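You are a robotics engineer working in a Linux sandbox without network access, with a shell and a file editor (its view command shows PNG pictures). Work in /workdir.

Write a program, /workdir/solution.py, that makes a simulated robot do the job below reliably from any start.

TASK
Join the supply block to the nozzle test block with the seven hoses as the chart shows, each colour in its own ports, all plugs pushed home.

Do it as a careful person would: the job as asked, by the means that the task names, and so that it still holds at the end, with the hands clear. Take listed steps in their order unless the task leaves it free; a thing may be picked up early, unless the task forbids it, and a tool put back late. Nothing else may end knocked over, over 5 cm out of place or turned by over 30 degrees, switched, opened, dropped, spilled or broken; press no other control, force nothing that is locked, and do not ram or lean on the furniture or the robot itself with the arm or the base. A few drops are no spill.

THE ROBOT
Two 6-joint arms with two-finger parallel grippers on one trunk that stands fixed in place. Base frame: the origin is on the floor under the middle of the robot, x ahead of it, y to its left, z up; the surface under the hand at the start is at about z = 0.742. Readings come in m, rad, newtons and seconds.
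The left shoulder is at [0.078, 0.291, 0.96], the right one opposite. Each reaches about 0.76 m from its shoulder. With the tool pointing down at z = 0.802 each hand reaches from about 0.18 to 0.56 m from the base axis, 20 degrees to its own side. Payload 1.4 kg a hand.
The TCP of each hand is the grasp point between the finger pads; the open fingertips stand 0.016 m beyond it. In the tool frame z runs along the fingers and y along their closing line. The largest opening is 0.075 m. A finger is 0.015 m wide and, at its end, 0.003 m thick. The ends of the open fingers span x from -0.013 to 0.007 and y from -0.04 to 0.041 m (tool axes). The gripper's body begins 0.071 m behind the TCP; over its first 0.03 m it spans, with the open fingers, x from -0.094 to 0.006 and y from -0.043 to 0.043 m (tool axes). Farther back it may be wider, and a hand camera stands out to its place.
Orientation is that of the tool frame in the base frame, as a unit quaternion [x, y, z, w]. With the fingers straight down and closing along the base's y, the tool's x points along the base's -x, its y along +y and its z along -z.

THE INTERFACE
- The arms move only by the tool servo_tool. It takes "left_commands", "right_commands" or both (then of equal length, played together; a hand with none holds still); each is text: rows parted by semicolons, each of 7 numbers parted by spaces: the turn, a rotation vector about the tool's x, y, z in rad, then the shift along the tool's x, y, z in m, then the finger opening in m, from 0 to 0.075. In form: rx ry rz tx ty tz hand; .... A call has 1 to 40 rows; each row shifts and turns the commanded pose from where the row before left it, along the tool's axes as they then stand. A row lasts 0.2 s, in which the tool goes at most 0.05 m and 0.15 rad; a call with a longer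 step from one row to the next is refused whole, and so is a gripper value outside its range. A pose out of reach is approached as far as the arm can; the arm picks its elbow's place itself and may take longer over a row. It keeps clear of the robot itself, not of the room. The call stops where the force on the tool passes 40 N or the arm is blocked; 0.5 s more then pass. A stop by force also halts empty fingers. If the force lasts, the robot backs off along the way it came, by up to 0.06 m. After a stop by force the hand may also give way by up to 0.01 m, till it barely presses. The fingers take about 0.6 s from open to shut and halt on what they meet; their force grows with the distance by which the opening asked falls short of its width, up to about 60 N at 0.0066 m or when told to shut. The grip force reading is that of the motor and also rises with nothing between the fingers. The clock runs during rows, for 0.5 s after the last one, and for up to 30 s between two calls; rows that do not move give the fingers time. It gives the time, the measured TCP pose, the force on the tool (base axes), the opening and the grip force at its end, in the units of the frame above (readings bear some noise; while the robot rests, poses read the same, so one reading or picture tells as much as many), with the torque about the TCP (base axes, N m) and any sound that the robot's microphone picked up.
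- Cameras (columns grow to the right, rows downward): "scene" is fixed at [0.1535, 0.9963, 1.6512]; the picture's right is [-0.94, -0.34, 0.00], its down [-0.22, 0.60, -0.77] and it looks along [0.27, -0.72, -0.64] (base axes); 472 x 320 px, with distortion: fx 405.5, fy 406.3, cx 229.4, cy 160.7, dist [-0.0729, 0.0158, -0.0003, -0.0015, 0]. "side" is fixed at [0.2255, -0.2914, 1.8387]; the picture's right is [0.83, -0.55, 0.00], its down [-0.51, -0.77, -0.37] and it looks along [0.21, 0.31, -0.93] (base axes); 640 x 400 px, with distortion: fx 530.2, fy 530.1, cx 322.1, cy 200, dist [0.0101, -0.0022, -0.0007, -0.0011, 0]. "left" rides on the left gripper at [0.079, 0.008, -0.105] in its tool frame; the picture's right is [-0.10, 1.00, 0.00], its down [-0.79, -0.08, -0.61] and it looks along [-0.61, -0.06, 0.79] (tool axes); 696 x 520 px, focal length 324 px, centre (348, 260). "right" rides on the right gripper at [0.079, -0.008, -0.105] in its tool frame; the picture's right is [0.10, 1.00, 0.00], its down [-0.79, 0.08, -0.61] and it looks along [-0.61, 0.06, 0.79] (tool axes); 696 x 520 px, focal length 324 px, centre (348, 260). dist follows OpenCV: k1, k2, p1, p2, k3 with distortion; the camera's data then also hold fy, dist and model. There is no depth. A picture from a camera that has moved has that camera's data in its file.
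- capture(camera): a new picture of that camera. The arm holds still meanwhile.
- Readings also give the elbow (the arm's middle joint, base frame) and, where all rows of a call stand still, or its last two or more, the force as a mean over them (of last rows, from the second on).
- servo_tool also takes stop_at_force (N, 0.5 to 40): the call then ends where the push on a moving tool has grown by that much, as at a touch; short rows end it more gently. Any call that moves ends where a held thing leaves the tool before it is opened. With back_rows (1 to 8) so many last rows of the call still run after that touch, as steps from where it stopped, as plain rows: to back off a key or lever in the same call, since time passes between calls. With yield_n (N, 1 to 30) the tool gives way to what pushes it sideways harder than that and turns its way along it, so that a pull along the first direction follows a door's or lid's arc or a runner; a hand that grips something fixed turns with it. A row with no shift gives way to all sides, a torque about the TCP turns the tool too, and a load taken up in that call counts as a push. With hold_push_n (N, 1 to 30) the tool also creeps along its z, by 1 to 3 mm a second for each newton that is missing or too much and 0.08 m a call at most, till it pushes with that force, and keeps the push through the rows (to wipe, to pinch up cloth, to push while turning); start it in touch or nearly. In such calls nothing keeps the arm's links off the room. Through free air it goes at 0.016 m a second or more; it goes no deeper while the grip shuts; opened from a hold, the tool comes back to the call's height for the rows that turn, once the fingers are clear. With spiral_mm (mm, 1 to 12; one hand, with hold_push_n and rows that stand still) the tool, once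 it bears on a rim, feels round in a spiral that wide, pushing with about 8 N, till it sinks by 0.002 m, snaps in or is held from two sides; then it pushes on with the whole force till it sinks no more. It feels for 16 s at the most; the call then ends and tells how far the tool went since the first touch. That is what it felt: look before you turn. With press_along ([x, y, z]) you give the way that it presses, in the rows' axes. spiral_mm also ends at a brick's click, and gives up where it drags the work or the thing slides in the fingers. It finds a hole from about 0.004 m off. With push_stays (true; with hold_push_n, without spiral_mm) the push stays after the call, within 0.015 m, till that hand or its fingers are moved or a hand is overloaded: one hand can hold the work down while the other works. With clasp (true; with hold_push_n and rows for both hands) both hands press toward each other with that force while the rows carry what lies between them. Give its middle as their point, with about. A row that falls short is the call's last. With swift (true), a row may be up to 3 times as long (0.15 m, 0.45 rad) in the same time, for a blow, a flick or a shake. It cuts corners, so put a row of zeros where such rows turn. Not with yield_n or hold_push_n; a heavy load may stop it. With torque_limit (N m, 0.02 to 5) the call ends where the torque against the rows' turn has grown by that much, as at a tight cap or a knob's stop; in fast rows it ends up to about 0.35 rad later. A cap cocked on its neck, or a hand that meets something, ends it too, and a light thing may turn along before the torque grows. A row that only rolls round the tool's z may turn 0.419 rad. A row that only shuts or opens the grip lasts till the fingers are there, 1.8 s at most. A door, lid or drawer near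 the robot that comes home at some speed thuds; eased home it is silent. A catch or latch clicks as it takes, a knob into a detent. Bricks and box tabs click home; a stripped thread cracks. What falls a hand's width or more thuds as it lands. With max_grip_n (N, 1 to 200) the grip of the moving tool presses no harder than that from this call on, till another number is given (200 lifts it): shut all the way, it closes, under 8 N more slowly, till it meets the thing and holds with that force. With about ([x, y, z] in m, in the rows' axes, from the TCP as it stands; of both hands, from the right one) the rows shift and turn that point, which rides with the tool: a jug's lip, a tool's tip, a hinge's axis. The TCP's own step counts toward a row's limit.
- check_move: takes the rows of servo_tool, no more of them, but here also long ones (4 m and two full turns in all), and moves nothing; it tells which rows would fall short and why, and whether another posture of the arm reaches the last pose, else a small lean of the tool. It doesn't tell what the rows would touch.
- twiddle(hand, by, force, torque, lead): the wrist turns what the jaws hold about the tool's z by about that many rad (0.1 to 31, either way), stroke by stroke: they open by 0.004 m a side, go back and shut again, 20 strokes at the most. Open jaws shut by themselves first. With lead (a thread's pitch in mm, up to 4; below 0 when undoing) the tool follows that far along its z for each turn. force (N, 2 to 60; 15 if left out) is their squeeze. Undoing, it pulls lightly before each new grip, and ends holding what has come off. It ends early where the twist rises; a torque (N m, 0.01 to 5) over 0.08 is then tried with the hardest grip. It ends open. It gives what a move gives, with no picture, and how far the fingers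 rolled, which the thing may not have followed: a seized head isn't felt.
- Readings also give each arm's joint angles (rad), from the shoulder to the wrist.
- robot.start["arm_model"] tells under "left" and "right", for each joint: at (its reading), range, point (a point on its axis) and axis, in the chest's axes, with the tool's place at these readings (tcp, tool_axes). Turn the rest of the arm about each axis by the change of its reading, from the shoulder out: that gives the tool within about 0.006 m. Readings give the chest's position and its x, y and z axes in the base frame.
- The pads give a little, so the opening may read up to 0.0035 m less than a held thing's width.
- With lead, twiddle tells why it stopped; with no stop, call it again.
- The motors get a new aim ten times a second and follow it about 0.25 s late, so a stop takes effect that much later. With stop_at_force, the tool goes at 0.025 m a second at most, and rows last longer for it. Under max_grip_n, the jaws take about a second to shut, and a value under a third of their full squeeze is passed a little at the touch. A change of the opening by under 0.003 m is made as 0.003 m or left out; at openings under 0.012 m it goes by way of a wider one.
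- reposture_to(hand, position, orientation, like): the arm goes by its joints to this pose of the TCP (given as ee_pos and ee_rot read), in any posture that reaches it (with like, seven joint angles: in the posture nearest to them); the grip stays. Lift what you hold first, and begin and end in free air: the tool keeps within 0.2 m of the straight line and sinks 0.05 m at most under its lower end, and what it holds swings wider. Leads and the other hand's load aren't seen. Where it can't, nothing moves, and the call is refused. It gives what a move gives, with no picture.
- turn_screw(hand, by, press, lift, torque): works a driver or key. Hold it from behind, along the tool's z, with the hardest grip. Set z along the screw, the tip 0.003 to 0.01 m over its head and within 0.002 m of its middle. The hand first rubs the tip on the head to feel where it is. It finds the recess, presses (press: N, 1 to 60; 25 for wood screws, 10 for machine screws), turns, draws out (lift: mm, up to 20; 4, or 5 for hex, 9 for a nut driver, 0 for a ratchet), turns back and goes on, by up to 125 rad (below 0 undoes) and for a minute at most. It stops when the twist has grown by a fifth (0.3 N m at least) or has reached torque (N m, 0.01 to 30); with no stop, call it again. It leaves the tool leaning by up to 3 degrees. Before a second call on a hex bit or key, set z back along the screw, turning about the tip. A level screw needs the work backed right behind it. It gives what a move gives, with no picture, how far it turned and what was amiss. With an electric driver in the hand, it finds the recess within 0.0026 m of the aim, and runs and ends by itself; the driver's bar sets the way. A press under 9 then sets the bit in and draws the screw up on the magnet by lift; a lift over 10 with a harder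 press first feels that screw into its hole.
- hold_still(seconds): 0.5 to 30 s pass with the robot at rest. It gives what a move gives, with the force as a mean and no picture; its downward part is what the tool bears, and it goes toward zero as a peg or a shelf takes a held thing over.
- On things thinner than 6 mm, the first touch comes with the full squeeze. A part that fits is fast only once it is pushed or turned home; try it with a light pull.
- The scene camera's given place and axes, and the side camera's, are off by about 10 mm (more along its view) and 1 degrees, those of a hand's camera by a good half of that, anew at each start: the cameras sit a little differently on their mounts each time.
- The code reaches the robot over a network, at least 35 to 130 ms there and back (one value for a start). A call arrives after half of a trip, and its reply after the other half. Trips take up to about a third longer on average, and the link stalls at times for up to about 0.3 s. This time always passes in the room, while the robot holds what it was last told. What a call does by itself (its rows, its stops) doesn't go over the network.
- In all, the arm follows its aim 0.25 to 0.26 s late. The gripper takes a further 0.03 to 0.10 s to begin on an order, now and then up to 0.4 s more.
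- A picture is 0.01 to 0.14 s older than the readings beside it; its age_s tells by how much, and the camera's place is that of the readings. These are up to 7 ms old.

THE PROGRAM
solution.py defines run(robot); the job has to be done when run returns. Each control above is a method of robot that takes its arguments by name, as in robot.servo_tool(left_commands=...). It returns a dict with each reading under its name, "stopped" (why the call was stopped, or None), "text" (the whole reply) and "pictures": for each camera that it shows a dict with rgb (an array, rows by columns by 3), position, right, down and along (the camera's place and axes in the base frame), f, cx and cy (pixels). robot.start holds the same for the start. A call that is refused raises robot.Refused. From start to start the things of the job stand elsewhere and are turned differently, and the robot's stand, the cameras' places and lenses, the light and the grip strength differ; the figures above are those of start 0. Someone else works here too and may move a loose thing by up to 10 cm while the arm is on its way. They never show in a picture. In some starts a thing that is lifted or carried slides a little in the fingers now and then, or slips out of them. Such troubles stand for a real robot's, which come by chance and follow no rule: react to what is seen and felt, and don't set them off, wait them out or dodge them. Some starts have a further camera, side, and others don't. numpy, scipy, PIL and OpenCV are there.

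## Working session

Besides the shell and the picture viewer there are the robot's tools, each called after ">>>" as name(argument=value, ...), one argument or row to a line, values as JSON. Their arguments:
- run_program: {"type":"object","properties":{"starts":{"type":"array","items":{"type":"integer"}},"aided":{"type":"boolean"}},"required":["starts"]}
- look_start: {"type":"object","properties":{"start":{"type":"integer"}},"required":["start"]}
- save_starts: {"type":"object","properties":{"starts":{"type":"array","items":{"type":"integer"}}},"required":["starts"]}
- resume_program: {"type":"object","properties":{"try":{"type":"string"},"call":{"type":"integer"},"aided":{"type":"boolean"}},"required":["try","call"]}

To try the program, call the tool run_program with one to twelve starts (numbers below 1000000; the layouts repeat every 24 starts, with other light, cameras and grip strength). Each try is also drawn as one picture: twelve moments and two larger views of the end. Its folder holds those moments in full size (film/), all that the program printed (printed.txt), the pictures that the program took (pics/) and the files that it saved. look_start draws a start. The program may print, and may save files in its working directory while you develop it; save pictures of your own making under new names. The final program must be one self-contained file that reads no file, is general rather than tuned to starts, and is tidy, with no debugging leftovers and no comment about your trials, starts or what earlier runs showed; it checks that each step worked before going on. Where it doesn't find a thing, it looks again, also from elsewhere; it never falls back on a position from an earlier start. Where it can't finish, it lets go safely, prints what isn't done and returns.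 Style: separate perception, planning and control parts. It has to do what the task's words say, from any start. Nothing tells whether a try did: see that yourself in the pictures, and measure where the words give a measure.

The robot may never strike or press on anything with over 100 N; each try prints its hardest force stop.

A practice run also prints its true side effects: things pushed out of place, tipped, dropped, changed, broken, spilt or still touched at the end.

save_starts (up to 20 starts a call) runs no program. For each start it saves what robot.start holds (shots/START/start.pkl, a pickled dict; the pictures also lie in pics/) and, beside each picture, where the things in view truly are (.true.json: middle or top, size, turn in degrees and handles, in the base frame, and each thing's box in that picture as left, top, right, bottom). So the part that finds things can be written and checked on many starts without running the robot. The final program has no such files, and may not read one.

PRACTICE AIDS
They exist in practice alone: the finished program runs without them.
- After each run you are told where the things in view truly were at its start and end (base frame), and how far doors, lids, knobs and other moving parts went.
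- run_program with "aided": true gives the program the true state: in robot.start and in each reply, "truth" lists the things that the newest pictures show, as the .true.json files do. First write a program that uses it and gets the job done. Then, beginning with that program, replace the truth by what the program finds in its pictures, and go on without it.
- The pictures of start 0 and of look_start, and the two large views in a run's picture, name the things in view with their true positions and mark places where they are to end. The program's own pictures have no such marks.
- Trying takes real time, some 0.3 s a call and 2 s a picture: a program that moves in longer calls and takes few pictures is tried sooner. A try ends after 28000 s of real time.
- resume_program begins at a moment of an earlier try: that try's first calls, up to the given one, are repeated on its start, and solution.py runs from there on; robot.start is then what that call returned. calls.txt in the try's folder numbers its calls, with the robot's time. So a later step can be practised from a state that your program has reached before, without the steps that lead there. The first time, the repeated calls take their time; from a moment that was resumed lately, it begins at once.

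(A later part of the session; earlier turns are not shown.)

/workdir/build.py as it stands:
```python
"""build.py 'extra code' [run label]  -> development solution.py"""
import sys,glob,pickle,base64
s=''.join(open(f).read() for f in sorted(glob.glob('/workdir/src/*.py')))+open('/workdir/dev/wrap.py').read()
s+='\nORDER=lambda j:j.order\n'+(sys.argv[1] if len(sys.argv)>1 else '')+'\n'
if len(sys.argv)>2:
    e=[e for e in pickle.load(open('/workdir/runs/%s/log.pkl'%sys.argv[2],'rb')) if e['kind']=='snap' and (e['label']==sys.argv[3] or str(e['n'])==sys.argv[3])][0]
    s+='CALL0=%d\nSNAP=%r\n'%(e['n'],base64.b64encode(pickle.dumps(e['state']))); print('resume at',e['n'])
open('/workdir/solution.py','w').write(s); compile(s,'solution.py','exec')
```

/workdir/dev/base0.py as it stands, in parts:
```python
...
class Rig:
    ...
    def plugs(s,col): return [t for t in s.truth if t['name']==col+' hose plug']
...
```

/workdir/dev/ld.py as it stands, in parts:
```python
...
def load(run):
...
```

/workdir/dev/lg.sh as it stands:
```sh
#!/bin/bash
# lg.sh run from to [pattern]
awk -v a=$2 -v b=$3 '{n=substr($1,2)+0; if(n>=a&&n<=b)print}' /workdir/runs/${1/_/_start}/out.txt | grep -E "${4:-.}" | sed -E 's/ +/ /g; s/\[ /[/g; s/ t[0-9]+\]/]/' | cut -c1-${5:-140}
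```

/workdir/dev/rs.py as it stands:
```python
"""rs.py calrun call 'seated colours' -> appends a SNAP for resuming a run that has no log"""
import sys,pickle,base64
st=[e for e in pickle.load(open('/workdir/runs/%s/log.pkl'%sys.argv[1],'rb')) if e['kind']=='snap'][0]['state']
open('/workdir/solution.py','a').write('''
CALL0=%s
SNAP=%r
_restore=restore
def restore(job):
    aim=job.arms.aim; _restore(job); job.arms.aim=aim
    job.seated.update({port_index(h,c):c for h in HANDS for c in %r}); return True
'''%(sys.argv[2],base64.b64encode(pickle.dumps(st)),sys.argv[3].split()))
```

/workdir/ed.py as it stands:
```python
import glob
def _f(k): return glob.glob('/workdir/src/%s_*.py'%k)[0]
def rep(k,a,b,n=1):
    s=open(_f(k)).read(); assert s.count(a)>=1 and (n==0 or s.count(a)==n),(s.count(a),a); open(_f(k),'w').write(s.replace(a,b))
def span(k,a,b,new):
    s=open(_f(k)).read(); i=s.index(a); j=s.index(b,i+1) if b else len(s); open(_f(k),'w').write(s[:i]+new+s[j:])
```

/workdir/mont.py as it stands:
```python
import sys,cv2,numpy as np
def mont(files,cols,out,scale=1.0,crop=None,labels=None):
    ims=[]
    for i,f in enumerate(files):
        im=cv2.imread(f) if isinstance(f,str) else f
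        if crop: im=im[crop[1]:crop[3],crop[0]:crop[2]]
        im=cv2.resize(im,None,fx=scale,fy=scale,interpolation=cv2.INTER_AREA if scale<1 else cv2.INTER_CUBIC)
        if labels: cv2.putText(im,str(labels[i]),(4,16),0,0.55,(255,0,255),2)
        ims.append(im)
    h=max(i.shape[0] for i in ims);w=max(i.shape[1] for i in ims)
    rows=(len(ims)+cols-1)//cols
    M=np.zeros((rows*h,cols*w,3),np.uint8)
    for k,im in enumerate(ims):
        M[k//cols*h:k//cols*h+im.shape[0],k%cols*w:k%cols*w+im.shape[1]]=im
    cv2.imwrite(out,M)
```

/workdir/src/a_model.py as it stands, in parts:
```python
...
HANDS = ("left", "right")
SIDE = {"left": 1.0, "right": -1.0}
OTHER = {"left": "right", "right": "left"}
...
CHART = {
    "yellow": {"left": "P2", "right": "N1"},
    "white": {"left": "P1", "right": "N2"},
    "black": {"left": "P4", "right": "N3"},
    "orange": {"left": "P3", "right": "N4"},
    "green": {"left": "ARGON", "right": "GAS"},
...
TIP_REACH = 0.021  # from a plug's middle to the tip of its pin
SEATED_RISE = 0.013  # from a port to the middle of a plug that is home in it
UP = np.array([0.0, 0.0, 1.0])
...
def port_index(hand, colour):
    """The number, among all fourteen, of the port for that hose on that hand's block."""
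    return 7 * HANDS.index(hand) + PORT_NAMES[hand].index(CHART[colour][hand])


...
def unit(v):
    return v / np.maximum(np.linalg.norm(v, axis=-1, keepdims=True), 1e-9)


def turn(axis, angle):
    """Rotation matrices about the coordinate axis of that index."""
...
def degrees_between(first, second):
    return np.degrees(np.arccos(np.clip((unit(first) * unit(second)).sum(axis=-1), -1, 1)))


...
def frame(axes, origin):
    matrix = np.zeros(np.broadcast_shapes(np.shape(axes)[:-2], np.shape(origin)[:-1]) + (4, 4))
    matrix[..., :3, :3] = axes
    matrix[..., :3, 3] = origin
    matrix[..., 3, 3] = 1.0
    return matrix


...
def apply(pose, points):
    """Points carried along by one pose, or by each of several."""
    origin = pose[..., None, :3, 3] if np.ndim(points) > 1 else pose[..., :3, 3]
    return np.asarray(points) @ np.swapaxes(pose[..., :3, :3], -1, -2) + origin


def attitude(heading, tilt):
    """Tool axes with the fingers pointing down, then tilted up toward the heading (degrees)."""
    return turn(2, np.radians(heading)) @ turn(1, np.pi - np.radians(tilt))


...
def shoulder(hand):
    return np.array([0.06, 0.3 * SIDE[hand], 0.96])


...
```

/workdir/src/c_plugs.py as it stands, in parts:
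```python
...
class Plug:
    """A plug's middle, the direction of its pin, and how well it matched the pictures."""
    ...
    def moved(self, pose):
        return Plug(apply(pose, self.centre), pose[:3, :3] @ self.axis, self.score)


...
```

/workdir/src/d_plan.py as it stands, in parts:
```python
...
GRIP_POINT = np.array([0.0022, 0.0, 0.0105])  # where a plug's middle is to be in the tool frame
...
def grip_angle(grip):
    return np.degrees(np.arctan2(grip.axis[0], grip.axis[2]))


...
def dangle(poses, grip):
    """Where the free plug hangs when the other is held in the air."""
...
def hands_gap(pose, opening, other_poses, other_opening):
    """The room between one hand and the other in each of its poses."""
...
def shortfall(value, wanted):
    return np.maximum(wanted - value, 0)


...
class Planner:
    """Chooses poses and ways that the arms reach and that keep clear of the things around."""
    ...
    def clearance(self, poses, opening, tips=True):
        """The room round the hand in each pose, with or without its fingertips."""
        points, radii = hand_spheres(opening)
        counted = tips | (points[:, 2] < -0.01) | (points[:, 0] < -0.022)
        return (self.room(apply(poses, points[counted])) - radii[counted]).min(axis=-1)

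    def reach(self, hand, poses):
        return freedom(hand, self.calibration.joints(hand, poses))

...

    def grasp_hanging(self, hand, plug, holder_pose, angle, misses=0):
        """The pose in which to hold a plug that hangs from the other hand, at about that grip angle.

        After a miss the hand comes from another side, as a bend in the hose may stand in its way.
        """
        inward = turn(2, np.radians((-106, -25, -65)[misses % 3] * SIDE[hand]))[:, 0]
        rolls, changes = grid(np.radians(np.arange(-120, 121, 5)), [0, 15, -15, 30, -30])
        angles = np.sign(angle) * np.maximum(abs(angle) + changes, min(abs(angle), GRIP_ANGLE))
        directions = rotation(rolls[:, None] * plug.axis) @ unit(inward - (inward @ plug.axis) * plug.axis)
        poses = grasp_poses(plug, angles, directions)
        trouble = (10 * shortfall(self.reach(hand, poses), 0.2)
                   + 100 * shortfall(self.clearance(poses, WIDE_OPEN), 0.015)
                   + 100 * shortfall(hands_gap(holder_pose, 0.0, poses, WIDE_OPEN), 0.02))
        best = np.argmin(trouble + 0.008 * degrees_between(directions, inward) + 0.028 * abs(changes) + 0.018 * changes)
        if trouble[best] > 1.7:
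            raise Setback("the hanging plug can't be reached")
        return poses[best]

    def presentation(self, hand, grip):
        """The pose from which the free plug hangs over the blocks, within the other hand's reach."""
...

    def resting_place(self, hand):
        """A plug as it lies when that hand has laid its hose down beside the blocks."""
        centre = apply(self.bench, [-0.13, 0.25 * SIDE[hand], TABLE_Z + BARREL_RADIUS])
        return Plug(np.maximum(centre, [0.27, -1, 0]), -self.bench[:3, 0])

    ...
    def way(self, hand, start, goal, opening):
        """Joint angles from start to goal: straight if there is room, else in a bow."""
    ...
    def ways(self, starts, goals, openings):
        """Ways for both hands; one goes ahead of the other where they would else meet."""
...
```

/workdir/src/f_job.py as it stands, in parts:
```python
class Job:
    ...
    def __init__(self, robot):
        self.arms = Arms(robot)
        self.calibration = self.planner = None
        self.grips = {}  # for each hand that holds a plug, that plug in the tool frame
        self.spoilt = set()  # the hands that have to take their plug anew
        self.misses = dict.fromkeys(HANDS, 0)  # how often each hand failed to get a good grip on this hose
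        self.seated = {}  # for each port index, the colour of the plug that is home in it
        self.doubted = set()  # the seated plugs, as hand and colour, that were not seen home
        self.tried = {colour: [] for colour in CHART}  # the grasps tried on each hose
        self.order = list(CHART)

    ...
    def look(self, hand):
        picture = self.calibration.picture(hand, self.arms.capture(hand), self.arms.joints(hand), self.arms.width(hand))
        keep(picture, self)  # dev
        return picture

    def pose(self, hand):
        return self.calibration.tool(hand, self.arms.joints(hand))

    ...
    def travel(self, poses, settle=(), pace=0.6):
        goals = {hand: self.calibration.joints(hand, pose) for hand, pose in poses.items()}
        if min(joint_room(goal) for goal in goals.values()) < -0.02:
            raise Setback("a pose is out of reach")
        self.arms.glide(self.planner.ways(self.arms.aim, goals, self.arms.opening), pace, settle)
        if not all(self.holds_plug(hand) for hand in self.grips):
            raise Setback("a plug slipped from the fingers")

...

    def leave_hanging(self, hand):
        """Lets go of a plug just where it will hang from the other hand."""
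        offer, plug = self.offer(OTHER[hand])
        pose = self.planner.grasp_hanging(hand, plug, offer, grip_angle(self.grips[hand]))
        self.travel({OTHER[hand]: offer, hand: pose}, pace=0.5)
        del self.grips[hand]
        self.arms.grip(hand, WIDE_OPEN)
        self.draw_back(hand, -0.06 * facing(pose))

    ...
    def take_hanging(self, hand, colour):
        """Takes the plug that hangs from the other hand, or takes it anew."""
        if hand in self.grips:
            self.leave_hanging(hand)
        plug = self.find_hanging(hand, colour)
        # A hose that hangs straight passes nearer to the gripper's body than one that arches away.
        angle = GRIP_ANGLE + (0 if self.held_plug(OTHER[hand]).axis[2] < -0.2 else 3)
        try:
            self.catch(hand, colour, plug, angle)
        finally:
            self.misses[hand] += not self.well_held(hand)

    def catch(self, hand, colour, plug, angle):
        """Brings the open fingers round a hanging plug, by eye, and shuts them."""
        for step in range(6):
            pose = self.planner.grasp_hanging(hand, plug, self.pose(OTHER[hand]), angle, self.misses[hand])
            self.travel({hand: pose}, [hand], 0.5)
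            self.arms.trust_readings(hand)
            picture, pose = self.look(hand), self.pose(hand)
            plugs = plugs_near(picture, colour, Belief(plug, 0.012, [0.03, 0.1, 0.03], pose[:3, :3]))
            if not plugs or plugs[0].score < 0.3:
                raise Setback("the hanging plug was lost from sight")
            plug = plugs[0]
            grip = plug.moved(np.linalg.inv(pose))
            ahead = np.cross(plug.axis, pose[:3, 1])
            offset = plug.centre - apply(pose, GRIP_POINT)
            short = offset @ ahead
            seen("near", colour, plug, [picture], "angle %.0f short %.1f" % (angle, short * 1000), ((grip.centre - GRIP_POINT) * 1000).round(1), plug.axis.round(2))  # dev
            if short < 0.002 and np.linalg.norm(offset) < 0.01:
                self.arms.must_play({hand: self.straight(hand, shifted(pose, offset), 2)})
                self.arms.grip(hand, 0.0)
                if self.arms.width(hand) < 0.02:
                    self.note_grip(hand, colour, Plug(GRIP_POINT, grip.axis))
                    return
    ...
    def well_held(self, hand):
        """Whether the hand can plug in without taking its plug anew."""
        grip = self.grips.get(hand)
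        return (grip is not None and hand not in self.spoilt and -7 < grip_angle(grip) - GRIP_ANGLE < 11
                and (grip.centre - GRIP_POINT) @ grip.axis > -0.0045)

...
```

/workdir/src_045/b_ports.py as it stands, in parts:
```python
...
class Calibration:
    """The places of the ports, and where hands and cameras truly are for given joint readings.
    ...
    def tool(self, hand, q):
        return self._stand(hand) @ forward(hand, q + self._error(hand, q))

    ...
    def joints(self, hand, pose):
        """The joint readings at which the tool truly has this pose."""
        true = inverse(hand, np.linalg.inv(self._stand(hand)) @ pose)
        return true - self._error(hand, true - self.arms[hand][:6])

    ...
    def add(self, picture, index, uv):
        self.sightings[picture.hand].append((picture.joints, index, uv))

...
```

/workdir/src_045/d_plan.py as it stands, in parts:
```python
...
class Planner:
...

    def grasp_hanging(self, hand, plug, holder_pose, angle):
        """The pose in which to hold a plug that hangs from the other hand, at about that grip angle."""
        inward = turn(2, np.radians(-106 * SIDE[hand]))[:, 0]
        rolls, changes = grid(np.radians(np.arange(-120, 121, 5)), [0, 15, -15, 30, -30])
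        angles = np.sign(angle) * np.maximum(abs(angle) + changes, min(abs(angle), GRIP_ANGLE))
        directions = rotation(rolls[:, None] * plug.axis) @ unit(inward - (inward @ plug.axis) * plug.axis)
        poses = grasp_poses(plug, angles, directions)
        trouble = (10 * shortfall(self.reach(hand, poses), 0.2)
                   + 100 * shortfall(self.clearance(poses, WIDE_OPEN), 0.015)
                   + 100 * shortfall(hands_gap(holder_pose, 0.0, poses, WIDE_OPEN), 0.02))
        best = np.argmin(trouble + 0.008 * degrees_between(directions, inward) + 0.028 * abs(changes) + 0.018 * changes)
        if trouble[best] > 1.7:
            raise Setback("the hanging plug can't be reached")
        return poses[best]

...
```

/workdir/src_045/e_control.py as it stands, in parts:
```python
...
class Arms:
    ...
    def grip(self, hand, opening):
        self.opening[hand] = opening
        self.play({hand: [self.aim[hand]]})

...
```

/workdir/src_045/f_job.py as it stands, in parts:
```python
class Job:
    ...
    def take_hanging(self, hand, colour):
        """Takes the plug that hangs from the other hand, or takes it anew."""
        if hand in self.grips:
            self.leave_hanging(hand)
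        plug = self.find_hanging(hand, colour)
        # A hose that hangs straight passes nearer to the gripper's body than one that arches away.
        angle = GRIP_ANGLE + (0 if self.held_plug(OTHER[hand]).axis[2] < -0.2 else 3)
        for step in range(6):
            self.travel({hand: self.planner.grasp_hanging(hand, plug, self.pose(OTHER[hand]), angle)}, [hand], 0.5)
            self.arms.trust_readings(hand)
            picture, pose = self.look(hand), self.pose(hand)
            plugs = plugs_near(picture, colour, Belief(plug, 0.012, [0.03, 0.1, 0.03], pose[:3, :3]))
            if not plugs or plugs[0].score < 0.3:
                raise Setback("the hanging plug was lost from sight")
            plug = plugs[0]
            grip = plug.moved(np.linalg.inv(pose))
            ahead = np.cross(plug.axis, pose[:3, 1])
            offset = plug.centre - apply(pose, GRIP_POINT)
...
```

```bash
cd /workdir; dev/lg.sh 049_2407 310 2000 . 160 | head -50
```

```text
[315] hanging orange 0.57 off [32.5 25. 31.3] [-0.15 -0.59 -0.79] [1, 1] T[384 -24 993] tilt 38 d[-1.5 4. -1.7]
[316] !! {'the right forearm leant on something, up to 13 N': ''}
[317] near orange 0.74 angle 54 short 54.3 [-41.8 9.1 36.8] [-0.14 -0.6 -0.79] T[414 13 986] tilt 35 d[-0.1 1.7 -2.6]
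[318] !! {'the right forearm leant on something, up to 9 N': ''}
[318] SETBACK the arm fell short of its way
[318] ===== setback
[319] !! {'the right forearm leant on something, up to 8 N': ''}
[320] !! {'the right forearm leant on something, up to 8 N': ''}
[321] !! {'the right forearm leant on something, up to 7 N': ''}
[324] hanging orange 0.57 off [29. 33.3 29. ] [-0.08 -0.58 -0.81] [1, 1] T[380 -17 991] tilt 38 d[-1. 5.3 -2. ]
[326] near orange 0.58 angle 54 short 39.7 [-58.6 -16.7 6.7] [0.08 -0.65 -0.76] T[420 36 993] tilt 34 d[-1. 2.1 -0.6]
[328] near orange 0.66 angle 65 short 42.2 [-36.8 2. 29.4] [0.15 -0.67 -0.72] T[429 54 1006] tilt 36 d[-2.8 2.1 -1.7]
[330] near orange 0.71 angle 76 short 32.9 [0.3 1.9 34. ] [0.19 -0.68 -0.71] T[420 47 1000] tilt 36 d[2.7 5.1 -1.7]
[332] near orange 0.64 angle 86 short -10.2 [29. 17.2 -8.6] [0.04 -0.59 -0.81] T[398 11 988] tilt 36 d[-1.2 4.6 -1.4]
[334] near orange 0.59 angle 86 short -26.2 [15. 2.9 -25.3] [-0.07 -0.52 -0.85] T[381 -13 989] tilt 37 d[0.1 3.8 -1.5]
[336] near orange 0.66 angle 86 short -2.9 [0.5 1.7 -2.9] [-0.08 -0.51 -0.86] T[378 -16 989] tilt 38 d[0.4 4.8 -0.8]
[339] held orange 0.46 w 0.0129 angle 86 [-0.2 0.3 16. ] T[378 -16 990] tilt 38 d[2.3 10.8 -2.5]
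[346] hanging orange 0.56 off [26.8 35.1 22.8] [-0.07 -0.56 -0.82] [1, 1] T[377 -14 985] tilt 36 d[-0.2 4.1 -2.2]
[348] SETBACK the hanging plug was lost from sight
[348] ===== setback
[354] hanging orange 0.56 off [26.1 34. 15.7] [-0.09 -0.57 -0.82] [1, 1] T[377 -15 978] tilt 36 d[-0.9 4. -2.3]
[355] !! {'the right forearm leant on something, up to 14 N': ''}
[356] SETBACK the hanging plug was lost from sight
[356] ===== setback
[357] !! {'the right forearm leant on something, up to 7 N': ''}
[358] !! {'the right forearm leant on something, up to 7 N': ''}
[359] !! {'the right forearm leant on something, up to 6 N': ''}
[362] hanging orange 0.55 off [15. 46.9 -2.2] [0.1 -0.53 -0.84] [1, 1] T[372 4 960] tilt 33 d[-7. -2.1 -2.2]
[363] !! {'the right forearm leant on something, up to 8 N': ''}
[364] near orange 0.68 angle 54 short 29.3 [-29.4 -23.7 15.1] [0.24 -0.59 -0.77] T[401 28 960] tilt 37 d[-3.5 -6.4 -0.6]
[365] !! {'the right forearm leant on something, up to 7 N': ''}
[366] near orange 0.70 angle 63 short 18.0 [-14.9 2.8 12.7] [0.21 -0.56 -0.8 ] T[393 22 965] tilt 35 d[1.8 7.2 -1.7]
[368] near orange 0.75 angle 71 short 2.2 [4.3 3.3 3.8] [0.2 -0.55 -0.81] T[389 18 962] tilt 35 d[-0. 4.4 -1.9]
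[370] near orange 0.67 angle 73 short -14.1 [8.4 0.4 -12.2] [0.18 -0.55 -0.82] T[382 6 963] tilt 36 d[-0.4 3.4 -1.2]
[372] near orange 0.70 angle 73 short -7.0 [6.7 4.9 -5.4] [0.15 -0.54 -0.83] T[373 -3 961] tilt 36 d[1.4 5.5 -2. ]
[375] held orange 0.66 w 0.0125 angle 74 [2.9 0.4 14.2] T[376 -2 961] tilt 36 d[0.7 7.8 -2.6]
[382] hanging orange 0.59 off [21.1 45.3 -0.3] [0.14 -0.56 -0.81] [1, 1] T[373 -3 961] tilt 36 d[-1.9 3.3 -1.3]
```

```bash
cd /workdir; grep -c "leant" runs/*/out.txt | grep -v ":0" | head -20; grep -h -B2 "leant" runs/03[3-6]*/out.txt runs/04[1-8]*/out.txt | cut -c1-150 | head -30
python3 - <<'E'
from ed import *
rep('d','''    def grasp_hanging(self, hand, plug, holder_pose, angle, misses=0):
        """The pose in which to hold a plug that hangs from the other hand, at about that grip angle.

        After a miss the hand comes from another side, as a bend in the hose may stand in its way.
        """
        inward = turn(2, np.radians((-106, -25, -65)[misses % 3] * SIDE[hand]))[:, 0]
''','''    def grasp_hanging(self, hand, plug, holder_pose, angle):
        """The pose in which to hold a plug that hangs from the other hand, at about that grip angle."""
        inward = turn(2, np.radians(-106 * SIDE[hand]))[:, 0]
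''')
rep('f','''            pose = self.planner.grasp_hanging(hand, plug, self.pose(OTHER[hand]), angle, self.misses[hand])
            self.travel({hand: pose}, [hand], 0.5)
''','''            self.travel({hand: self.planner.grasp_hanging(hand, plug, self.pose(OTHER[hand]), angle)}, [hand], 0.5)
''')
rep('f','''        self.misses = dict.fromkeys(HANDS, 0)  # how often each hand failed to get a good grip on this hose
''','''        self.kinked = set()  # the hands whose end of the hose hangs too crooked for a good grip
''')
rep('f','''        self.misses = dict.fromkeys(HANDS, 0)
''','''        self.kinked.clear()
''')
span('f','''        try:
            self.catch(''','''    def catch(''','''        try:
            self.catch(hand, colour, plug, 90 if hand in self.kinked else angle)
        finally:
            if not self.well_held(hand):
                self.kinked.add(hand)

''')
rep('f','''or takes it anew."""
        if hand in self.grips:
''','''or takes it anew; squarely, if it got away before."""
        if hand in self.grips:
            if hand in self.kinked and grip_angle(self.grips[OTHER[hand]]) > 0:
                self.unkink(hand)
''')
rep('f','''    def leave_hanging(self, hand):''','''    def unkink(self, hand):
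        """Pulls the hose taut with that hand's plug upright, which bends it away from the gripper's body."""
        self.kinked.discard(hand)
        leans = {hand: 0.0, OTHER[hand]: 65.0}
        # The soft arms give way by the excess, and pull with a few newtons.
        for span in (0.2, HOSE_LENGTH + 0.02, 0.21):
            self.travel({k: self.planner.stretching(k, self.grips[k], leans[k], span) for k in HANDS}, HANDS, 0.4)
            self.look(hand); note("stretch", span, [self.arms.reply[h + "_wrist_force"][1] for h in HANDS], [(t["centre"], t.get("tilt")) for t in PROXY.truth or [] if "plug" in t["name"] and t["centre"][2] > 0.85])  # dev

    def leave_hanging(self, hand):''')
rep('d','''    def resting_place(self, hand):''','''    def stretching(self, hand, grip, lean, span):
        """The pose in which a hand holds its end of a level hose, the pin leaning outward by up to that angle."""
        leans = np.linspace(0.0, min(grip_angle(grip), lean), 14)
        axes = attitude(-90.0 * SIDE[hand], grip_angle(grip) - leans)
        poses = frame(axes, [0.34, SIDE[hand] * span / 2, 0.98] - axes @ (grip.centre - TIP_REACH * grip.axis))
        return poses[np.argmin(10 * shortfall(self.reach(hand, poses), 0.15) - 0.01 * leans)]

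    def resting_place(self, hand):''')
rep('a','''SEATED_RISE =''','''HOSE_LENGTH = 0.258  # between the ferrules
SEATED_RISE =''')
E
cd dev; cat > t.py <<'E'
from ld import *
def note(*a): print(*a)
L,caps,_=load('046_start2407'); st=[e for e in L if e['kind']=='snap'][0]['state']
cal=Calibration.__new__(Calibration); cal.__dict__.update(st['cal'])
seated={port_index(h,c):c for h in HANDS for c in list(CHART)[:6]}
P=Planner(cal,seated)
def G(a): return Plug(GRIP_POINT,turn(1,np.radians(a))@UP)
for a,b in((54,90),(90,54),(48,100),(64,70),(105,90)):
  g=dict(left=G(a),right=G(b)); holder='left' if a<b else 'right'; t=OTHER[holder]
  off=P.presentation(holder,g[holder]); pl=Plug(dangle(off,g[holder]),-UP)
  q={holder:cal.joints(holder,off),t:cal.joints(t,P.grasp_hanging(t,pl,off,grip_angle(g[t])))}
  for span in(0.2,0.278):
    ps={h:P.stretching(h,g[h],65*(h==holder),span) for h in HANDS}; q2={h:cal.joints(h,ps[h]) for h in HANDS}
    W=P.ways(q,q2,dict(left=0,right=0)); q=q2
    d=np.linalg.norm(apply(cal.tool('left',W['left']),GRIP_POINT)-apply(cal.tool('right',W['right']),GRIP_POINT),axis=1)
    print(a,b,span,[g[h].moved(ps[h]).axis.round(2) for h in HANDS],[round(float(P.reach(h,ps[h])),2) for h in HANDS],'gap %.3f'%hands_gap(ps['left'],0,ps['right'],0),'clear %.3f'%min(P.clearance(ps[h],0) for h in HANDS),len(d),d.min().round(3),d.max().round(3),q2[t].round(2))
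E
python3 t.py 2>&1 | tail -14 | cut -c1-200
```

```text
runs/033_start67/out.txt:5
runs/049_start2407/out.txt:11
[191 t343] near black 0.74 angle 62 short 32.3 [-41.6 -11.3  14.5] [ 0.16  0.19 -0.97] T[342 -78 984] tilt 15 d[ 0.3 -5.4 -1.2]
[193 t346] near black 0.71 angle 67 short 17.8 [-47.  -14.4  -2.5] [ 0.23  0.14 -0.96] T[ 317 -100 1018] tilt 17 d[ 1.4 -3.2 -1.1]
[194 t348]    !!  {'the left forearm leant on something, up to 5 N': ''}
[195 t348] near black 0.61 angle 72 short 13.0 [-56.2  -7.9  -8.2] [ 0.29  0.1  -0.95] T[ 299 -117 1056] tilt 26 d[ 1.  -0.6 -0.6]
[196 t351]    !!  {'the left forearm leant on something, up to 6 N': ''}
--
[197 t351] ===== setback
Setback: the hanging plug was lost from sight.
[198 t353]    !!  {'the left forearm leant on something, up to 4 N': ''}
[199 t355]    !!  {'the left forearm leant on something, up to 4 N': ''}
[200 t359]    !!  {'the left forearm leant on something, up to 42 N': ''}
54 90 0.2 [array([-0.  ,  0.81, -0.59]), array([ 0.,  0., -1.])] [0.21, 0.04] gap 0.185 clear 0.043 25 0.205 0.217 [ 0.07  0.24  2.58 -1.2   0.08 -0.01]
Traceback (most recent call last):
  File "/workdir/dev/t.py", line 14, in <module>
    W=P.ways(q,q2,dict(left=0,right=0)); q=q2
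  File "/workdir/src/d_plan.py", line 347, in ways
    paths = {hand: self.way(hand, starts[hand], goal, openings[hand]) for hand, goal in goals.items()}
                   ~~~~~~~~^^^^^^^^^^^^^^^^^^^^^^^^^^^^^^^^^^^^^^^^^^
  File "/workdir/src/d_plan.py", line 342, in way
    raise Setback("there is no free way")
ld.Setback: there is no free way
```

```bash
cd /workdir; python3 - <<'E'
from ed import *
span('f','''    def unkink(self, hand):''','''    def leave_hanging''','')
rep('f','''            if hand in self.kinked and grip_angle(self.grips[OTHER[hand]]) > 0:
                self.unkink(hand)
''','')
rep('f','''        offer, plug = self.offer(OTHER[hand])
        pose = self.planner.grasp_hanging(hand, plug, offer, grip_angle(self.grips[hand]))
        self.travel({OTHER[hand]: offer, hand: pose}, pace=0.5)
''','''        other = OTHER[hand]
        offer, plug = self.offer(other)
        pose = self.planner.grasp_hanging(hand, plug, offer, grip_angle(self.grips[hand]))
        if hand in self.kinked and grip_angle(self.grips[other]) > 0:
            # A light pull across the plug leaves the hose bent away from the gripper's body.
            self.kinked.discard(hand)
            for span in (0.2, HOSE_LENGTH + 0.02):
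                self.travel({hand: pose, other: self.planner.stretching(other, self.grips[other], plug, span)},
                            HANDS, 0.4)
                self.look(hand); note("stretch", span, [self.arms.reply[h + "_wrist_force"][1] for h in HANDS], [(t["centre"], t.get("tilt")) for t in PROXY.truth or [] if "plug" in t["name"] and t["centre"][2] > 0.85])  # dev
        self.travel({other: offer, hand: pose}, pace=0.5)
''')
span('d','''    def stretching(''','''    def resting_place''','''    def stretching(self, hand, grip, plug, span):
        """The pose in which a hand draws its hose level from the other plug, with the ferrules that far apart."""
        ferrule = plug.centre - TIP_REACH * plug.axis + [0.0, SIDE[hand] * span, 0.0]
        leans = np.linspace(0.0, min(grip_angle(grip), 70.0), 15)
        axes = attitude(-90.0 * SIDE[hand], grip_angle(grip) - leans)
        poses = frame(axes, ferrule - axes @ (grip.centre - TIP_REACH * grip.axis))
        return poses[np.argmin(10 * shortfall(self.reach(hand, poses), 0.15) - 0.01 * leans)]

''')
E
cd dev; cat > t.py <<'E'
from ld import *
def note(*a): print(*a)
L,caps,_=load('046_start2407'); st=[e for e in L if e['kind']=='snap'][0]['state']
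cal=Calibration.__new__(Calibration); cal.__dict__.update(st['cal'])
seated={port_index(h,c):c for h in HANDS for c in list(CHART)[:6]}
P=Planner(cal,seated)
def G(a): return Plug(GRIP_POINT,turn(1,np.radians(a))@UP)
for a,b in((54,90),(90,54),(48,100),(64,70),(105,90)):
  g=dict(left=G(a),right=G(b)); holder='left' if a<b else 'right'; t=OTHER[holder]
  off=P.presentation(holder,g[holder]); pl=Plug(dangle(off,g[holder]),-UP); pt=P.grasp_hanging(t,pl,off,grip_angle(g[t]))
  q={holder:cal.joints(holder,off),t:cal.joints(t,pt)}
  for span in(0.2,0.278,0):
    ps={t:pt,holder:P.stretching(holder,g[holder],pl,span) if span else off}; q2={h:cal.joints(h,ps[h]) for h in HANDS}
    W=P.ways(q,q2,dict(left=0,right=0)); q=q2
    d=np.linalg.norm(apply(cal.tool('left',W['left']),GRIP_POINT)-apply(cal.tool('right',W['right']),GRIP_POINT),axis=1)
    print(a,b,span,[g[h].moved(ps[h]).axis.round(2) for h in HANDS],[round(float(P.reach(h,ps[h])),2) for h in HANDS],'clear %.3f'%min(P.clearance(ps[h],0) for h in HANDS),len(d),d.min().round(3),d.max().round(3),q2[t].round(2))
E
python3 t.py 2>&1 | tail -15 | cut -c1-200
cat > hl.py <<'E'
import pickle,glob,numpy as np
D=[]
for f in sorted(glob.glob('/workdir/runs/03[3-6]*/ev.pkl')):
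    E=pickle.load(open(f,'rb'))
    for i,e in enumerate(E):
        if e['kind']=='hanging' and e['plug']['score']>0.3 and i+1<len(E) and E[i+1]['kind']=='near':
            k=1;d=[]
            while i+k<len(E) and E[i+k]['kind']=='near': d.append(np.linalg.norm(E[i+k]['plug']['centre']-e['plug']['centre'])); k+=1
            D.append((max(d),f.split('/')[-2],e['n'],k-1,E[i+k]['kind'] if i+k<len(E) else ''))
D.sort(); print(len(D),np.bincount([d[3] for d in D]))
for d in D[-10:]: print('%.3f'%d[0],*d[1:])
E
python3 hl.py
```

```text
54 90 0.2 [array([-0.  ,  0.81, -0.59]), array([ 0.07, -0.25, -0.97])] [0.23, 0.22] clear 0.034 25 0.195 0.217 [ 0.27  0.38  1.76  1.03  0.26 -1.56]
54 90 0.278 [array([-0.  ,  0.81, -0.59]), array([ 0.07, -0.25, -0.97])] [0.25, 0.22] clear 0.034 25 0.217 0.295 [ 0.27  0.38  1.76  1.03  0.26 -1.56]
54 90 0 [array([-0.13,  0.35, -0.93]), array([ 0.07, -0.25, -0.97])] [0.15, 0.22] clear 0.034 25 0.212 0.295 [ 0.27  0.38  1.76  1.03  0.26 -1.56]
90 54 0.2 [array([ 0.,  0., -1.]), array([-0.  , -0.77, -0.64])] [0.24, 0.15] clear 0.092 25 0.191 0.216 [ 0.28  0.19  2.62 -1.29  0.31  0.1 ]
90 54 0.278 [array([ 0.,  0., -1.]), array([-0.  , -0.77, -0.64])] [0.24, 0.16] clear 0.092 25 0.216 0.294 [ 0.28  0.19  2.62 -1.29  0.31  0.1 ]
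90 54 0 [array([ 0.,  0., -1.]), array([-0.16, -0.3 , -0.94])] [0.24, 0.15] clear 0.092 25 0.209 0.294 [ 0.28  0.19  2.62 -1.29  0.31  0.1 ]
48 100 0.2 [array([-0.  ,  0.74, -0.67]), array([ 0.14, -0.48, -0.87])] [0.24, 0.31] clear 0.045 25 0.192 0.216 [ 0.3   0.35  1.75  1.02  0.34 -1.5 ]
48 100 0.278 [array([-0.  ,  0.74, -0.67]), array([ 0.14, -0.48, -0.87])] [0.26, 0.31] clear 0.045 25 0.216 0.294 [ 0.3   0.35  1.75  1.02  0.34 -1.5 ]
48 100 0 [array([-0.13,  0.28, -0.95]), array([ 0.14, -0.48, -0.87])] [0.15, 0.31] clear 0.045 25 0.209 0.294 [ 0.3   0.35  1.75  1.02  0.34 -1.5 ]
64 70 0.2 [array([-0.  ,  0.9 , -0.44]), array([ 0., -0., -1.])] [0.22, 0.31] clear 0.045 25 0.199 0.219 [ 0.3   0.35  1.75  1.02  0.34 -1.5 ]
64 70 0.278 [array([-0.  ,  0.9 , -0.44]), array([ 0., -0., -1.])] [0.24, 0.31] clear 0.045 25 0.219 0.297 [ 0.3   0.35  1.75  1.02  0.34 -1.5 ]
64 70 0 [array([-0.06,  0.4 , -0.91]), array([ 0., -0., -1.])] [0.14, 0.31] clear 0.045 25 0.209 0.297 [ 0.3   0.35  1.75  1.02  0.34 -1.5 ]
105 90 0.2 [array([-0.02,  0.26, -0.97]), array([-0.  , -0.94, -0.34])] [0.24, 0.23] clear 0.092 25 0.202 0.225 [ 0.28  0.19  2.62 -1.29  0.31  0.1 ]
105 90 0.278 [array([-0.02,  0.26, -0.97]), array([-0.  , -0.94, -0.34])] [0.24, 0.15] clear 0.092 25 0.22 0.298 [ 0.28  0.19  2.62 -1.29  0.31  0.1 ]
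105 90 0 [array([-0.02,  0.26, -0.97]), array([-0.09, -0.61, -0.79])] [0.24, 0.18] clear 0.092 25 0.218 0.298 [ 0.28  0.19  2.62 -1.29  0.31  0.1 ]
427 [  0 274 120  21   8   3   1]
0.014 034_start75 72 3 held
0.015 034_start79 72 2 held
0.017 034_start91 168 3 held
0.018 036_start122 276 4 held
0.037 033_start67 209 4 held
0.042 033_start67 675 2 
0.050 033_start67 319 5 held
0.052 033_start67 342 5 held
0.066 033_start67 283 6 held
0.171 033_start67 187 4 hanging
```

```bash
cd /workdir; python3 - <<'E'
from ed import *
rep('f','''        for step in range(6):
            self.travel({hand: self.planner.grasp_hanging''','''        at_rest = plug.centre
        for step in range(6):
            self.travel({hand: self.planner.grasp_hanging''')
rep('f','''            plug = plugs[0]
            grip = plug.moved''','''            plug = plugs[0]
            if np.linalg.norm(plug.centre - at_rest) > 0.035:
                break
            grip = plug.moved''')
E
python3 build.py 'TMAX=170
ORDER=lambda j:["orange"]
Job.inspect=lambda j: 1/0'; python3 dev/rs.py 046_start2407 300 'yellow white black'
```

```text
(no output)
```

>>> resume_program(
  try="045_start2407",
  call=300,
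  aided=true,
)

```text
start 2407: the program ran to its end; ended at 697 s after 75 calls; force stops 0; side effects: none; picture: runs/050_start2407/film.png
truly, at the start (base frame, m): white hose middle [0.483, 0.147, 0.744]; white hose plug middle [0.335, 0.157, 0.747], turned 86.0 degrees; white hose plug middle [0.631, 0.136, 0.747], turned 86.0 degrees; yellow hose middle [0.483, 0.074, 0.744]; yellow hose plug middle [0.34, 0.116, 0.747], turned 74.0 degrees; yellow hose plug middle [0.625, 0.032, 0.747], turned 73.0 degrees; orange hose middle [0.398, 0.122, 0.744]; orange hose plug middle [0.254, 0.157, 0.747], turned 77.0 degrees; orange hose plug middle [0.542, 0.088, 0.747], turned 77.0 degrees; black hose middle [0.386, 0.043, 0.744]; black hose plug middle [0.239, 0.057, 0.747], turned 85.0 degrees; black hose plug middle [0.534, 0.03, 0.747], turned 85.0 degrees; blue hose middle [0.478, -0.264, 0.744]; blue hose plug middle [0.33, -0.251, 0.747], turned 85.0 degrees; blue hose plug middle [0.625, -0.278, 0.747], turned 85.0 degrees; red hose middle [0.413, -0.308, 0.744]
truly, at the end (base frame, m): white hose middle [0.499, -0.108, 0.862]; white hose plug middle [0.518, -0.043, 0.787], turned 0.0 degrees; white hose plug middle [0.482, -0.167, 0.787], turned -14.0 degrees; yellow hose middle [0.511, -0.112, 0.86]; yellow hose plug middle [0.482, -0.043, 0.787], turned 54.0 degrees; yellow hose plug middle [0.518, -0.167, 0.787], turned -27.0 degrees; orange hose middle [0.427, -0.098, 0.862]; orange hose plug middle [0.446, -0.042, 0.787], turned -114.0 degrees; orange hose plug middle [0.41, -0.166, 0.787], turned -172.0 degrees; black hose middle [0.432, -0.109, 0.862]; black hose plug middle [0.411, -0.043, 0.787], turned -19.0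 degrees; black hose plug middle [0.446, -0.167, 0.787], turned 9.0 degrees; blue hose middle [0.478, -0.264, 0.744]; blue hose plug middle [0.33, -0.251, 0.747], turned 85.0 degrees; blue hose plug middle [0.625, -0.278, 0.747], turned 85.0 degrees; red hose middle [0.413, -0.308, 0.744]
```

```bash
cd /workdir; dev/lg.sh 050_2407 310 2000 . 160 | head -50
```

```text
[315] hanging orange 0.58 off [27.5 18.8 25.5] [-0.13 -0.6 -0.79] [1, 1] T[379 -30 987] tilt 39 d[-1.5 3.8 -1.5]
[317] SETBACK the hanging plug kept moving away
[317] ===== setback
[323] hanging orange 0.58 off [28.9 22.7 25. ] [-0.08 -0.61 -0.79] [1, 1] T[380 -27 987] tilt 38 d[-1.1 4.7 -2. ]
[325] near orange 0.66 angle 90 short 0.0 [-0.9 -0.8 0. ] [-0.11 -0.61 -0.78] T[380 -27 987] tilt 38 d[-0.1 5.9 -1.4]
[328] held orange 0.52 w 0.0129 angle 90 [1.6 0.1 12.6] T[380 -27 987] tilt 38 d[-1. 8.3 -1.6]
[330] stretch 0.2 [-1.4, -0.8] [([0.352, 0.166, 0.976], 60), ([0.35, -0.052, 0.957], 16)]
[332] stretch 0.278 [-3.4, 3.8] [([0.356, 0.229, 0.974], 56), ([0.348, -0.046, 0.962], 15)]
[339] hanging orange 0.65 off [28. 35.1 12.5] [-0.11 -0.28 -0.95] [1, 1] T[379 -14 974] tilt 18 d[-1. 4.1 -1.5]
[341] near orange 0.83 angle 54 short 12.0 [-10.9 -6.1 7. ] [-0.09 -0.28 -0.95] T[385 -2 973] tilt 16 d[-1.7 4.6 -0.9]
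[343] near orange 0.81 angle 60 short -3.8 [4.9 6.5 -1.5] [-0.12 -0.28 -0.95] T[379 -15 974] tilt 19 d[-0.7 8. -1.3]
[346] held orange 0.64 w 0.0125 angle 59 [4.2 0.3 7.5] T[380 -17 974] tilt 20 d[0.3 6.7 -1.7]
[346] ===== held orange
[346] watch cost 1.13 -0.06 -0.09 0.1 40.0 52
[346] plug in left heading -90.0
[350] port orange 0.63 marks [8, 8] tip [2.1 5.6 18.1] lean [-0.1 3.4] grip 60.0 [2.5 -0.3 14.1] T[448 -38 815] tilt 4 d[0.8 6. -1.9]
[350] nudge [0. 0. 0.] aim 60.1 0 0
[354] port orange 0.60 marks [6, 8] tip [-0.1 0.1 -1.9] lean [0.2 0.6] grip 60.2 [2.9 -0.3 13.9] T[446 -43 795] tilt 1 d[0.5 6.5 -1.9]
[355] !! {'heard': 'snap'}
[355] stroke [-1.7, -3.4, -2.3] T[446 -44 787] tilt 2 d[0.5 7.5 6.1]
[358] watch cost 1.11 -0.06 0.09 0.08 -60.0 52
[358] plug in right heading 77.5
[362] port orange 0.46 marks [9, 6] tip [-1.1 -2.1 13.7] lean [-0.5 -0.9] grip 59.8 [4.3 0.2 6.7] T[409 -170 810] tilt 4 d[2.4 7.4 -1.3]
[362] nudge [0. 0. 0.] aim 59.9 0 0
[366] port orange 0.48 marks [5, 6] tip [0.2 -1.8 0.4] lean [-0.3 -1.6] grip 61.3 [4.7 0.3 6.7] T[410 -170 796] tilt 3 d[2.7 7.9 -0.6]
[367] nudge [-0.2 1.4 0. ] aim 61.0 0 0
[371] port orange 0.48 marks [5, 6] tip [0.6 0.1 -0.6] lean [-0.3 -2.2] grip 63.0 [4.7 0.4 5.7] T[410 -166 794] tilt 2 d[3.1 6.1 0.3]
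[372] !! {'heard': 'snap'}
[372] stroke [2.2, 1.3, -0.6] T[410 -166 787] tilt 2 d[3.1 6.1 7.3]
[375] ===== inspect
```

```bash
cd /workdir; python3 - <<'E'
from ed import *
span('f','''    def leave_hanging(self, hand):''','''        del self.grips[hand]''','''    def unkink(self, hand):
        """Pulls the hose lightly across that hand's plug, which leaves it bent away from the gripper's body."""
        self.kinked.discard(hand)
        for span in (0.2, HOSE_LENGTH + 0.02, 0.22):
            self.travel(self.planner.stretching(hand, self.grips, span), HANDS, 0.4)
            self.look(hand); note("stretch", span, [self.arms.reply[h + "_wrist_force"][1] for h in HANDS], [(t["centre"], t.get("tilt")) for t in PROXY.truth or [] if "plug" in t["name"] and t["centre"][2] > 0.85])  # dev

    def leave_hanging(self, hand):
        """Lets go of a plug just where it will hang from the other hand."""
        offer, plug = self.offer(OTHER[hand])
        pose = self.planner.grasp_hanging(hand, plug, offer, grip_angle(self.grips[hand]))
        self.travel({OTHER[hand]: offer, hand: pose}, pace=0.5)
''')
rep('f','''if it got away before."""
        if hand in self.grips:
''','''if it got away before."""
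        if hand in self.grips:
            if hand in self.kinked and grip_angle(self.grips[OTHER[hand]]) > 0:
                self.unkink(hand)
''')
span('d','''    def stretching(''','''    def resting_place''','''    def stretching(self, hand, grips, span):
        """Poses in which the other hand draws the hose square off this hand's plug, the ferrules that far apart."""
        other, grip = OTHER[hand], grips[OTHER[hand]]
        upright = Plug(np.array([0.35, 0.06 * SIDE[hand], 1.01]), -UP)
        pose = self.grasp_hanging(hand, upright, frame(np.eye(3), shoulder(other)), grip_angle(grips[hand]))
        plug = grips[hand].moved(pose)
        ferrule = plug.centre - TIP_REACH * plug.axis + span * unit(np.cross([SIDE[other], 0, 0], plug.axis))
        leans = np.linspace(0.0, min(grip_angle(grip), 70.0), 15)
        axes = attitude(-90.0 * SIDE[other], grip_angle(grip) - leans)
        poses = frame(axes, ferrule - axes @ (grip.centre - TIP_REACH * grip.axis))
        return {hand: pose, other: poses[np.argmin(10 * shortfall(self.reach(other, poses), 0.15) - 0.01 * leans)]}

''')
E
cd dev; cat > t.py <<'E'
from ld import *
def note(*a): pass
def G(a): return Plug(GRIP_POINT,turn(1,np.radians(a))@UP)
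R=[];bad=0
for run in sorted(glob.glob('/workdir/runs/03[46]*/log.pkl'))[::2]:
 L=pickle.load(open(run,'rb')); st=[e for e in L if e['kind']=='snap'][0]['state']
 cal=Calibration.__new__(Calibration); cal.__dict__.update(st['cal'])
 P=Planner(cal,{port_index(h,c):c for h in HANDS for c in list(CHART)[:6]})
 for a,b in((54,90),(90,54),(60,72),(72,60)):
  g=dict(left=G(a),right=G(b)); holder='left' if a<b else 'right'; t=OTHER[holder]
  off=P.presentation(holder,g[holder]); pl=Plug(dangle(off,g[holder]),-UP); pt=P.grasp_hanging(t,pl,off,grip_angle(g[t]))
  q={holder:cal.joints(holder,off),t:cal.joints(t,pt)}
  try:
   for span in(0.2,0.278,0.22,0):
    ps=P.stretching(t,g,span) if span else {t:pt,holder:off}; q2={h:cal.joints(h,ps[h]) for h in HANDS}
    W=P.ways(q,q2,dict(left=0,right=0)); q=q2
    d=np.linalg.norm(apply(cal.tool('left',W['left']),GRIP_POINT)-apply(cal.tool('right',W['right']),GRIP_POINT),axis=1)
    if span==.278:
        ph=g[holder].moved(ps[holder]); bend=degrees_between(ph.axis,ph.centre-g[t].moved(ps[t]).centre)
        R.append([bend,ph.centre[2],min(P.reach(h,ps[h]) for h in HANDS),min(P.clearance(ps[h],0) for h in HANDS),d.max()])
  except Setback as e: print(run[14:26],a,b,span,e)
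print(len(R)); print(np.percentile(R,[0,10,50,90,100],axis=0).round(3))
E
python3 t.py 2>&1 | tail -25 | cut -c1-200
```

```text
Traceback (most recent call last):
  File "/workdir/dev/t.py", line 6, in <module>
    L=pickle.load(open(run,'rb')); st=[e for e in L if e['kind']=='snap'][0]['state']
                                      ~~~~~~~~~~~~~~~~~~~~~~~~~~~~~~~~~~~^^^
IndexError: list index out of range
```

```bash
cd /workdir/dev; export OMP_NUM_THREADS=1; python3 - <<'E'
s=open('t.py').read().replace(" L=pickle.load(open(run,'rb')); st="," L=pickle.load(open(run,'rb'))\n if not any(e['kind']=='snap' for e in L): continue\n st=")
open('t.py','w').write(s)
E
python3 t.py 2>&1 | tail -25 | cut -c1-200
```

```text
44
[[24.104  0.949  0.023  0.04   0.286]
 [24.104  0.949  0.033  0.109  0.288]
 [60.146  1.013  0.115  0.164  0.289]
 [63.456  1.014  0.216  0.191  0.298]
 [67.195  1.016  0.235  0.202  0.298]]
```

```bash
cd /workdir/dev; export OMP_NUM_THREADS=1; cat > t2.py <<'E'
from ld import *
def G(a): return Plug(GRIP_POINT,turn(1,np.radians(a))@UP)
L,caps,_=load('046_start2407'); st=[e for e in L if e['kind']=='snap'][0]['state']
cal=Calibration.__new__(Calibration); cal.__dict__.update(st['cal']); P=Planner(cal,{})
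g=G(56); leans=np.arange(0,57,8)
for x in (0.29,0.32,0.35):
 for z in (0.95,0.98,1.03):
  for h in HANDS:
    axes=attitude(-90*SIDE[h],56-leans); poses=frame(axes,[x,0.22*SIDE[h],z]-axes@(g.centre-TIP_REACH*g.axis))
    print(x,z,h[0],P.reach(h,poses).round(2),end=' ')
  print()
E
python3 t2.py
```

```text
0.29 0.95 l [0.26 0.39 0.43 0.45 0.45 0.43 0.41 0.37] 0.29 0.95 r [0.17 0.31 0.34 0.36 0.35 0.34 0.31 0.28] 
0.29 0.98 l [0.2  0.27 0.3  0.32 0.33 0.31 0.29 0.25] 0.29 0.98 r [0.12 0.18 0.22 0.23 0.23 0.22 0.19 0.16] 
0.29 1.03 l [-0.    0.07  0.11  0.13  0.13  0.12  0.09  0.06] 0.29 1.03 r [-0.08 -0.02  0.02  0.04  0.04  0.02 -0.   -0.04] 
0.32 0.95 l [0.3  0.41 0.44 0.46 0.45 0.44 0.41 0.38] 0.32 0.95 r [0.2  0.32 0.35 0.36 0.35 0.34 0.31 0.28] 
0.32 0.98 l [0.23 0.29 0.32 0.34 0.33 0.32 0.29 0.26] 0.32 0.98 r [0.14 0.2  0.23 0.24 0.23 0.22 0.19 0.16] 
0.32 1.03 l [0.03 0.09 0.12 0.14 0.14 0.12 0.1  0.06] 0.32 1.03 r [-0.06 -0.    0.03  0.04  0.04  0.02 -0.01 -0.04] 
0.35 0.95 l [0.33 0.42 0.45 0.45 0.45 0.43 0.41 0.37] 0.35 0.95 r [0.22 0.31 0.34 0.35 0.34 0.32 0.3  0.26] 
0.35 0.98 l [0.24 0.3  0.33 0.34 0.33 0.31 0.29 0.25] 0.35 0.98 r [0.15 0.2  0.22 0.23 0.22 0.21 0.18 0.14] 
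0.35 1.03 l [0.05 0.1  0.13 0.14 0.13 0.11 0.09 0.05] 0.35 1.03 r [-0.05 -0.    0.02  0.03  0.02  0.   -0.02 -0.06] 
```

```bash
cd /workdir; python3 - <<'E'
from ed import *
span('d','''    def stretching(''','''    def resting_place''','''    def stretching(self, hand, grips, span):
        """Poses in which this hand holds its plug upright, and the other draws the hose off level, that far."""
        other, grip = OTHER[hand], grips[OTHER[hand]]
        plug = Plug(np.array([0.35, 0.06 * SIDE[hand], 0.97]), -UP)
        axes = attitude(-90.0 * SIDE[other], max(grip_angle(grip) - 70, 0))
        ferrule = grip.centre - TIP_REACH * grip.axis
        pose = frame(axes, plug.centre + [0.0, span * SIDE[other], -0.015] - axes @ ferrule)
        return {other: pose, hand: self.grasp_hanging(hand, plug, pose, grip_angle(grips[hand]))}

''')
E
cd dev; export OMP_NUM_THREADS=1; python3 t.py 2>&1 | tail -12 | cut -c1-200; cd ..; python3 build.py 'TMAX=420
ORDER=lambda j:["yellow","blue"]
_pu=Job.pick_up
Job.pick_up=lambda j,c:(_pu(j,c),j.kinked.add(OTHER[j.tried[c][-1].hand]))
Job.inspect=lambda j: 1/0'
```

```text
44
[[25.079  0.943  0.198  0.046  0.296]
 [25.079  0.943  0.209  0.053  0.296]
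 [27.892  0.944  0.237  0.07   0.297]
 [30.704  0.944  0.283  0.156  0.297]
 [30.704  0.944  0.304  0.174  0.297]]
```

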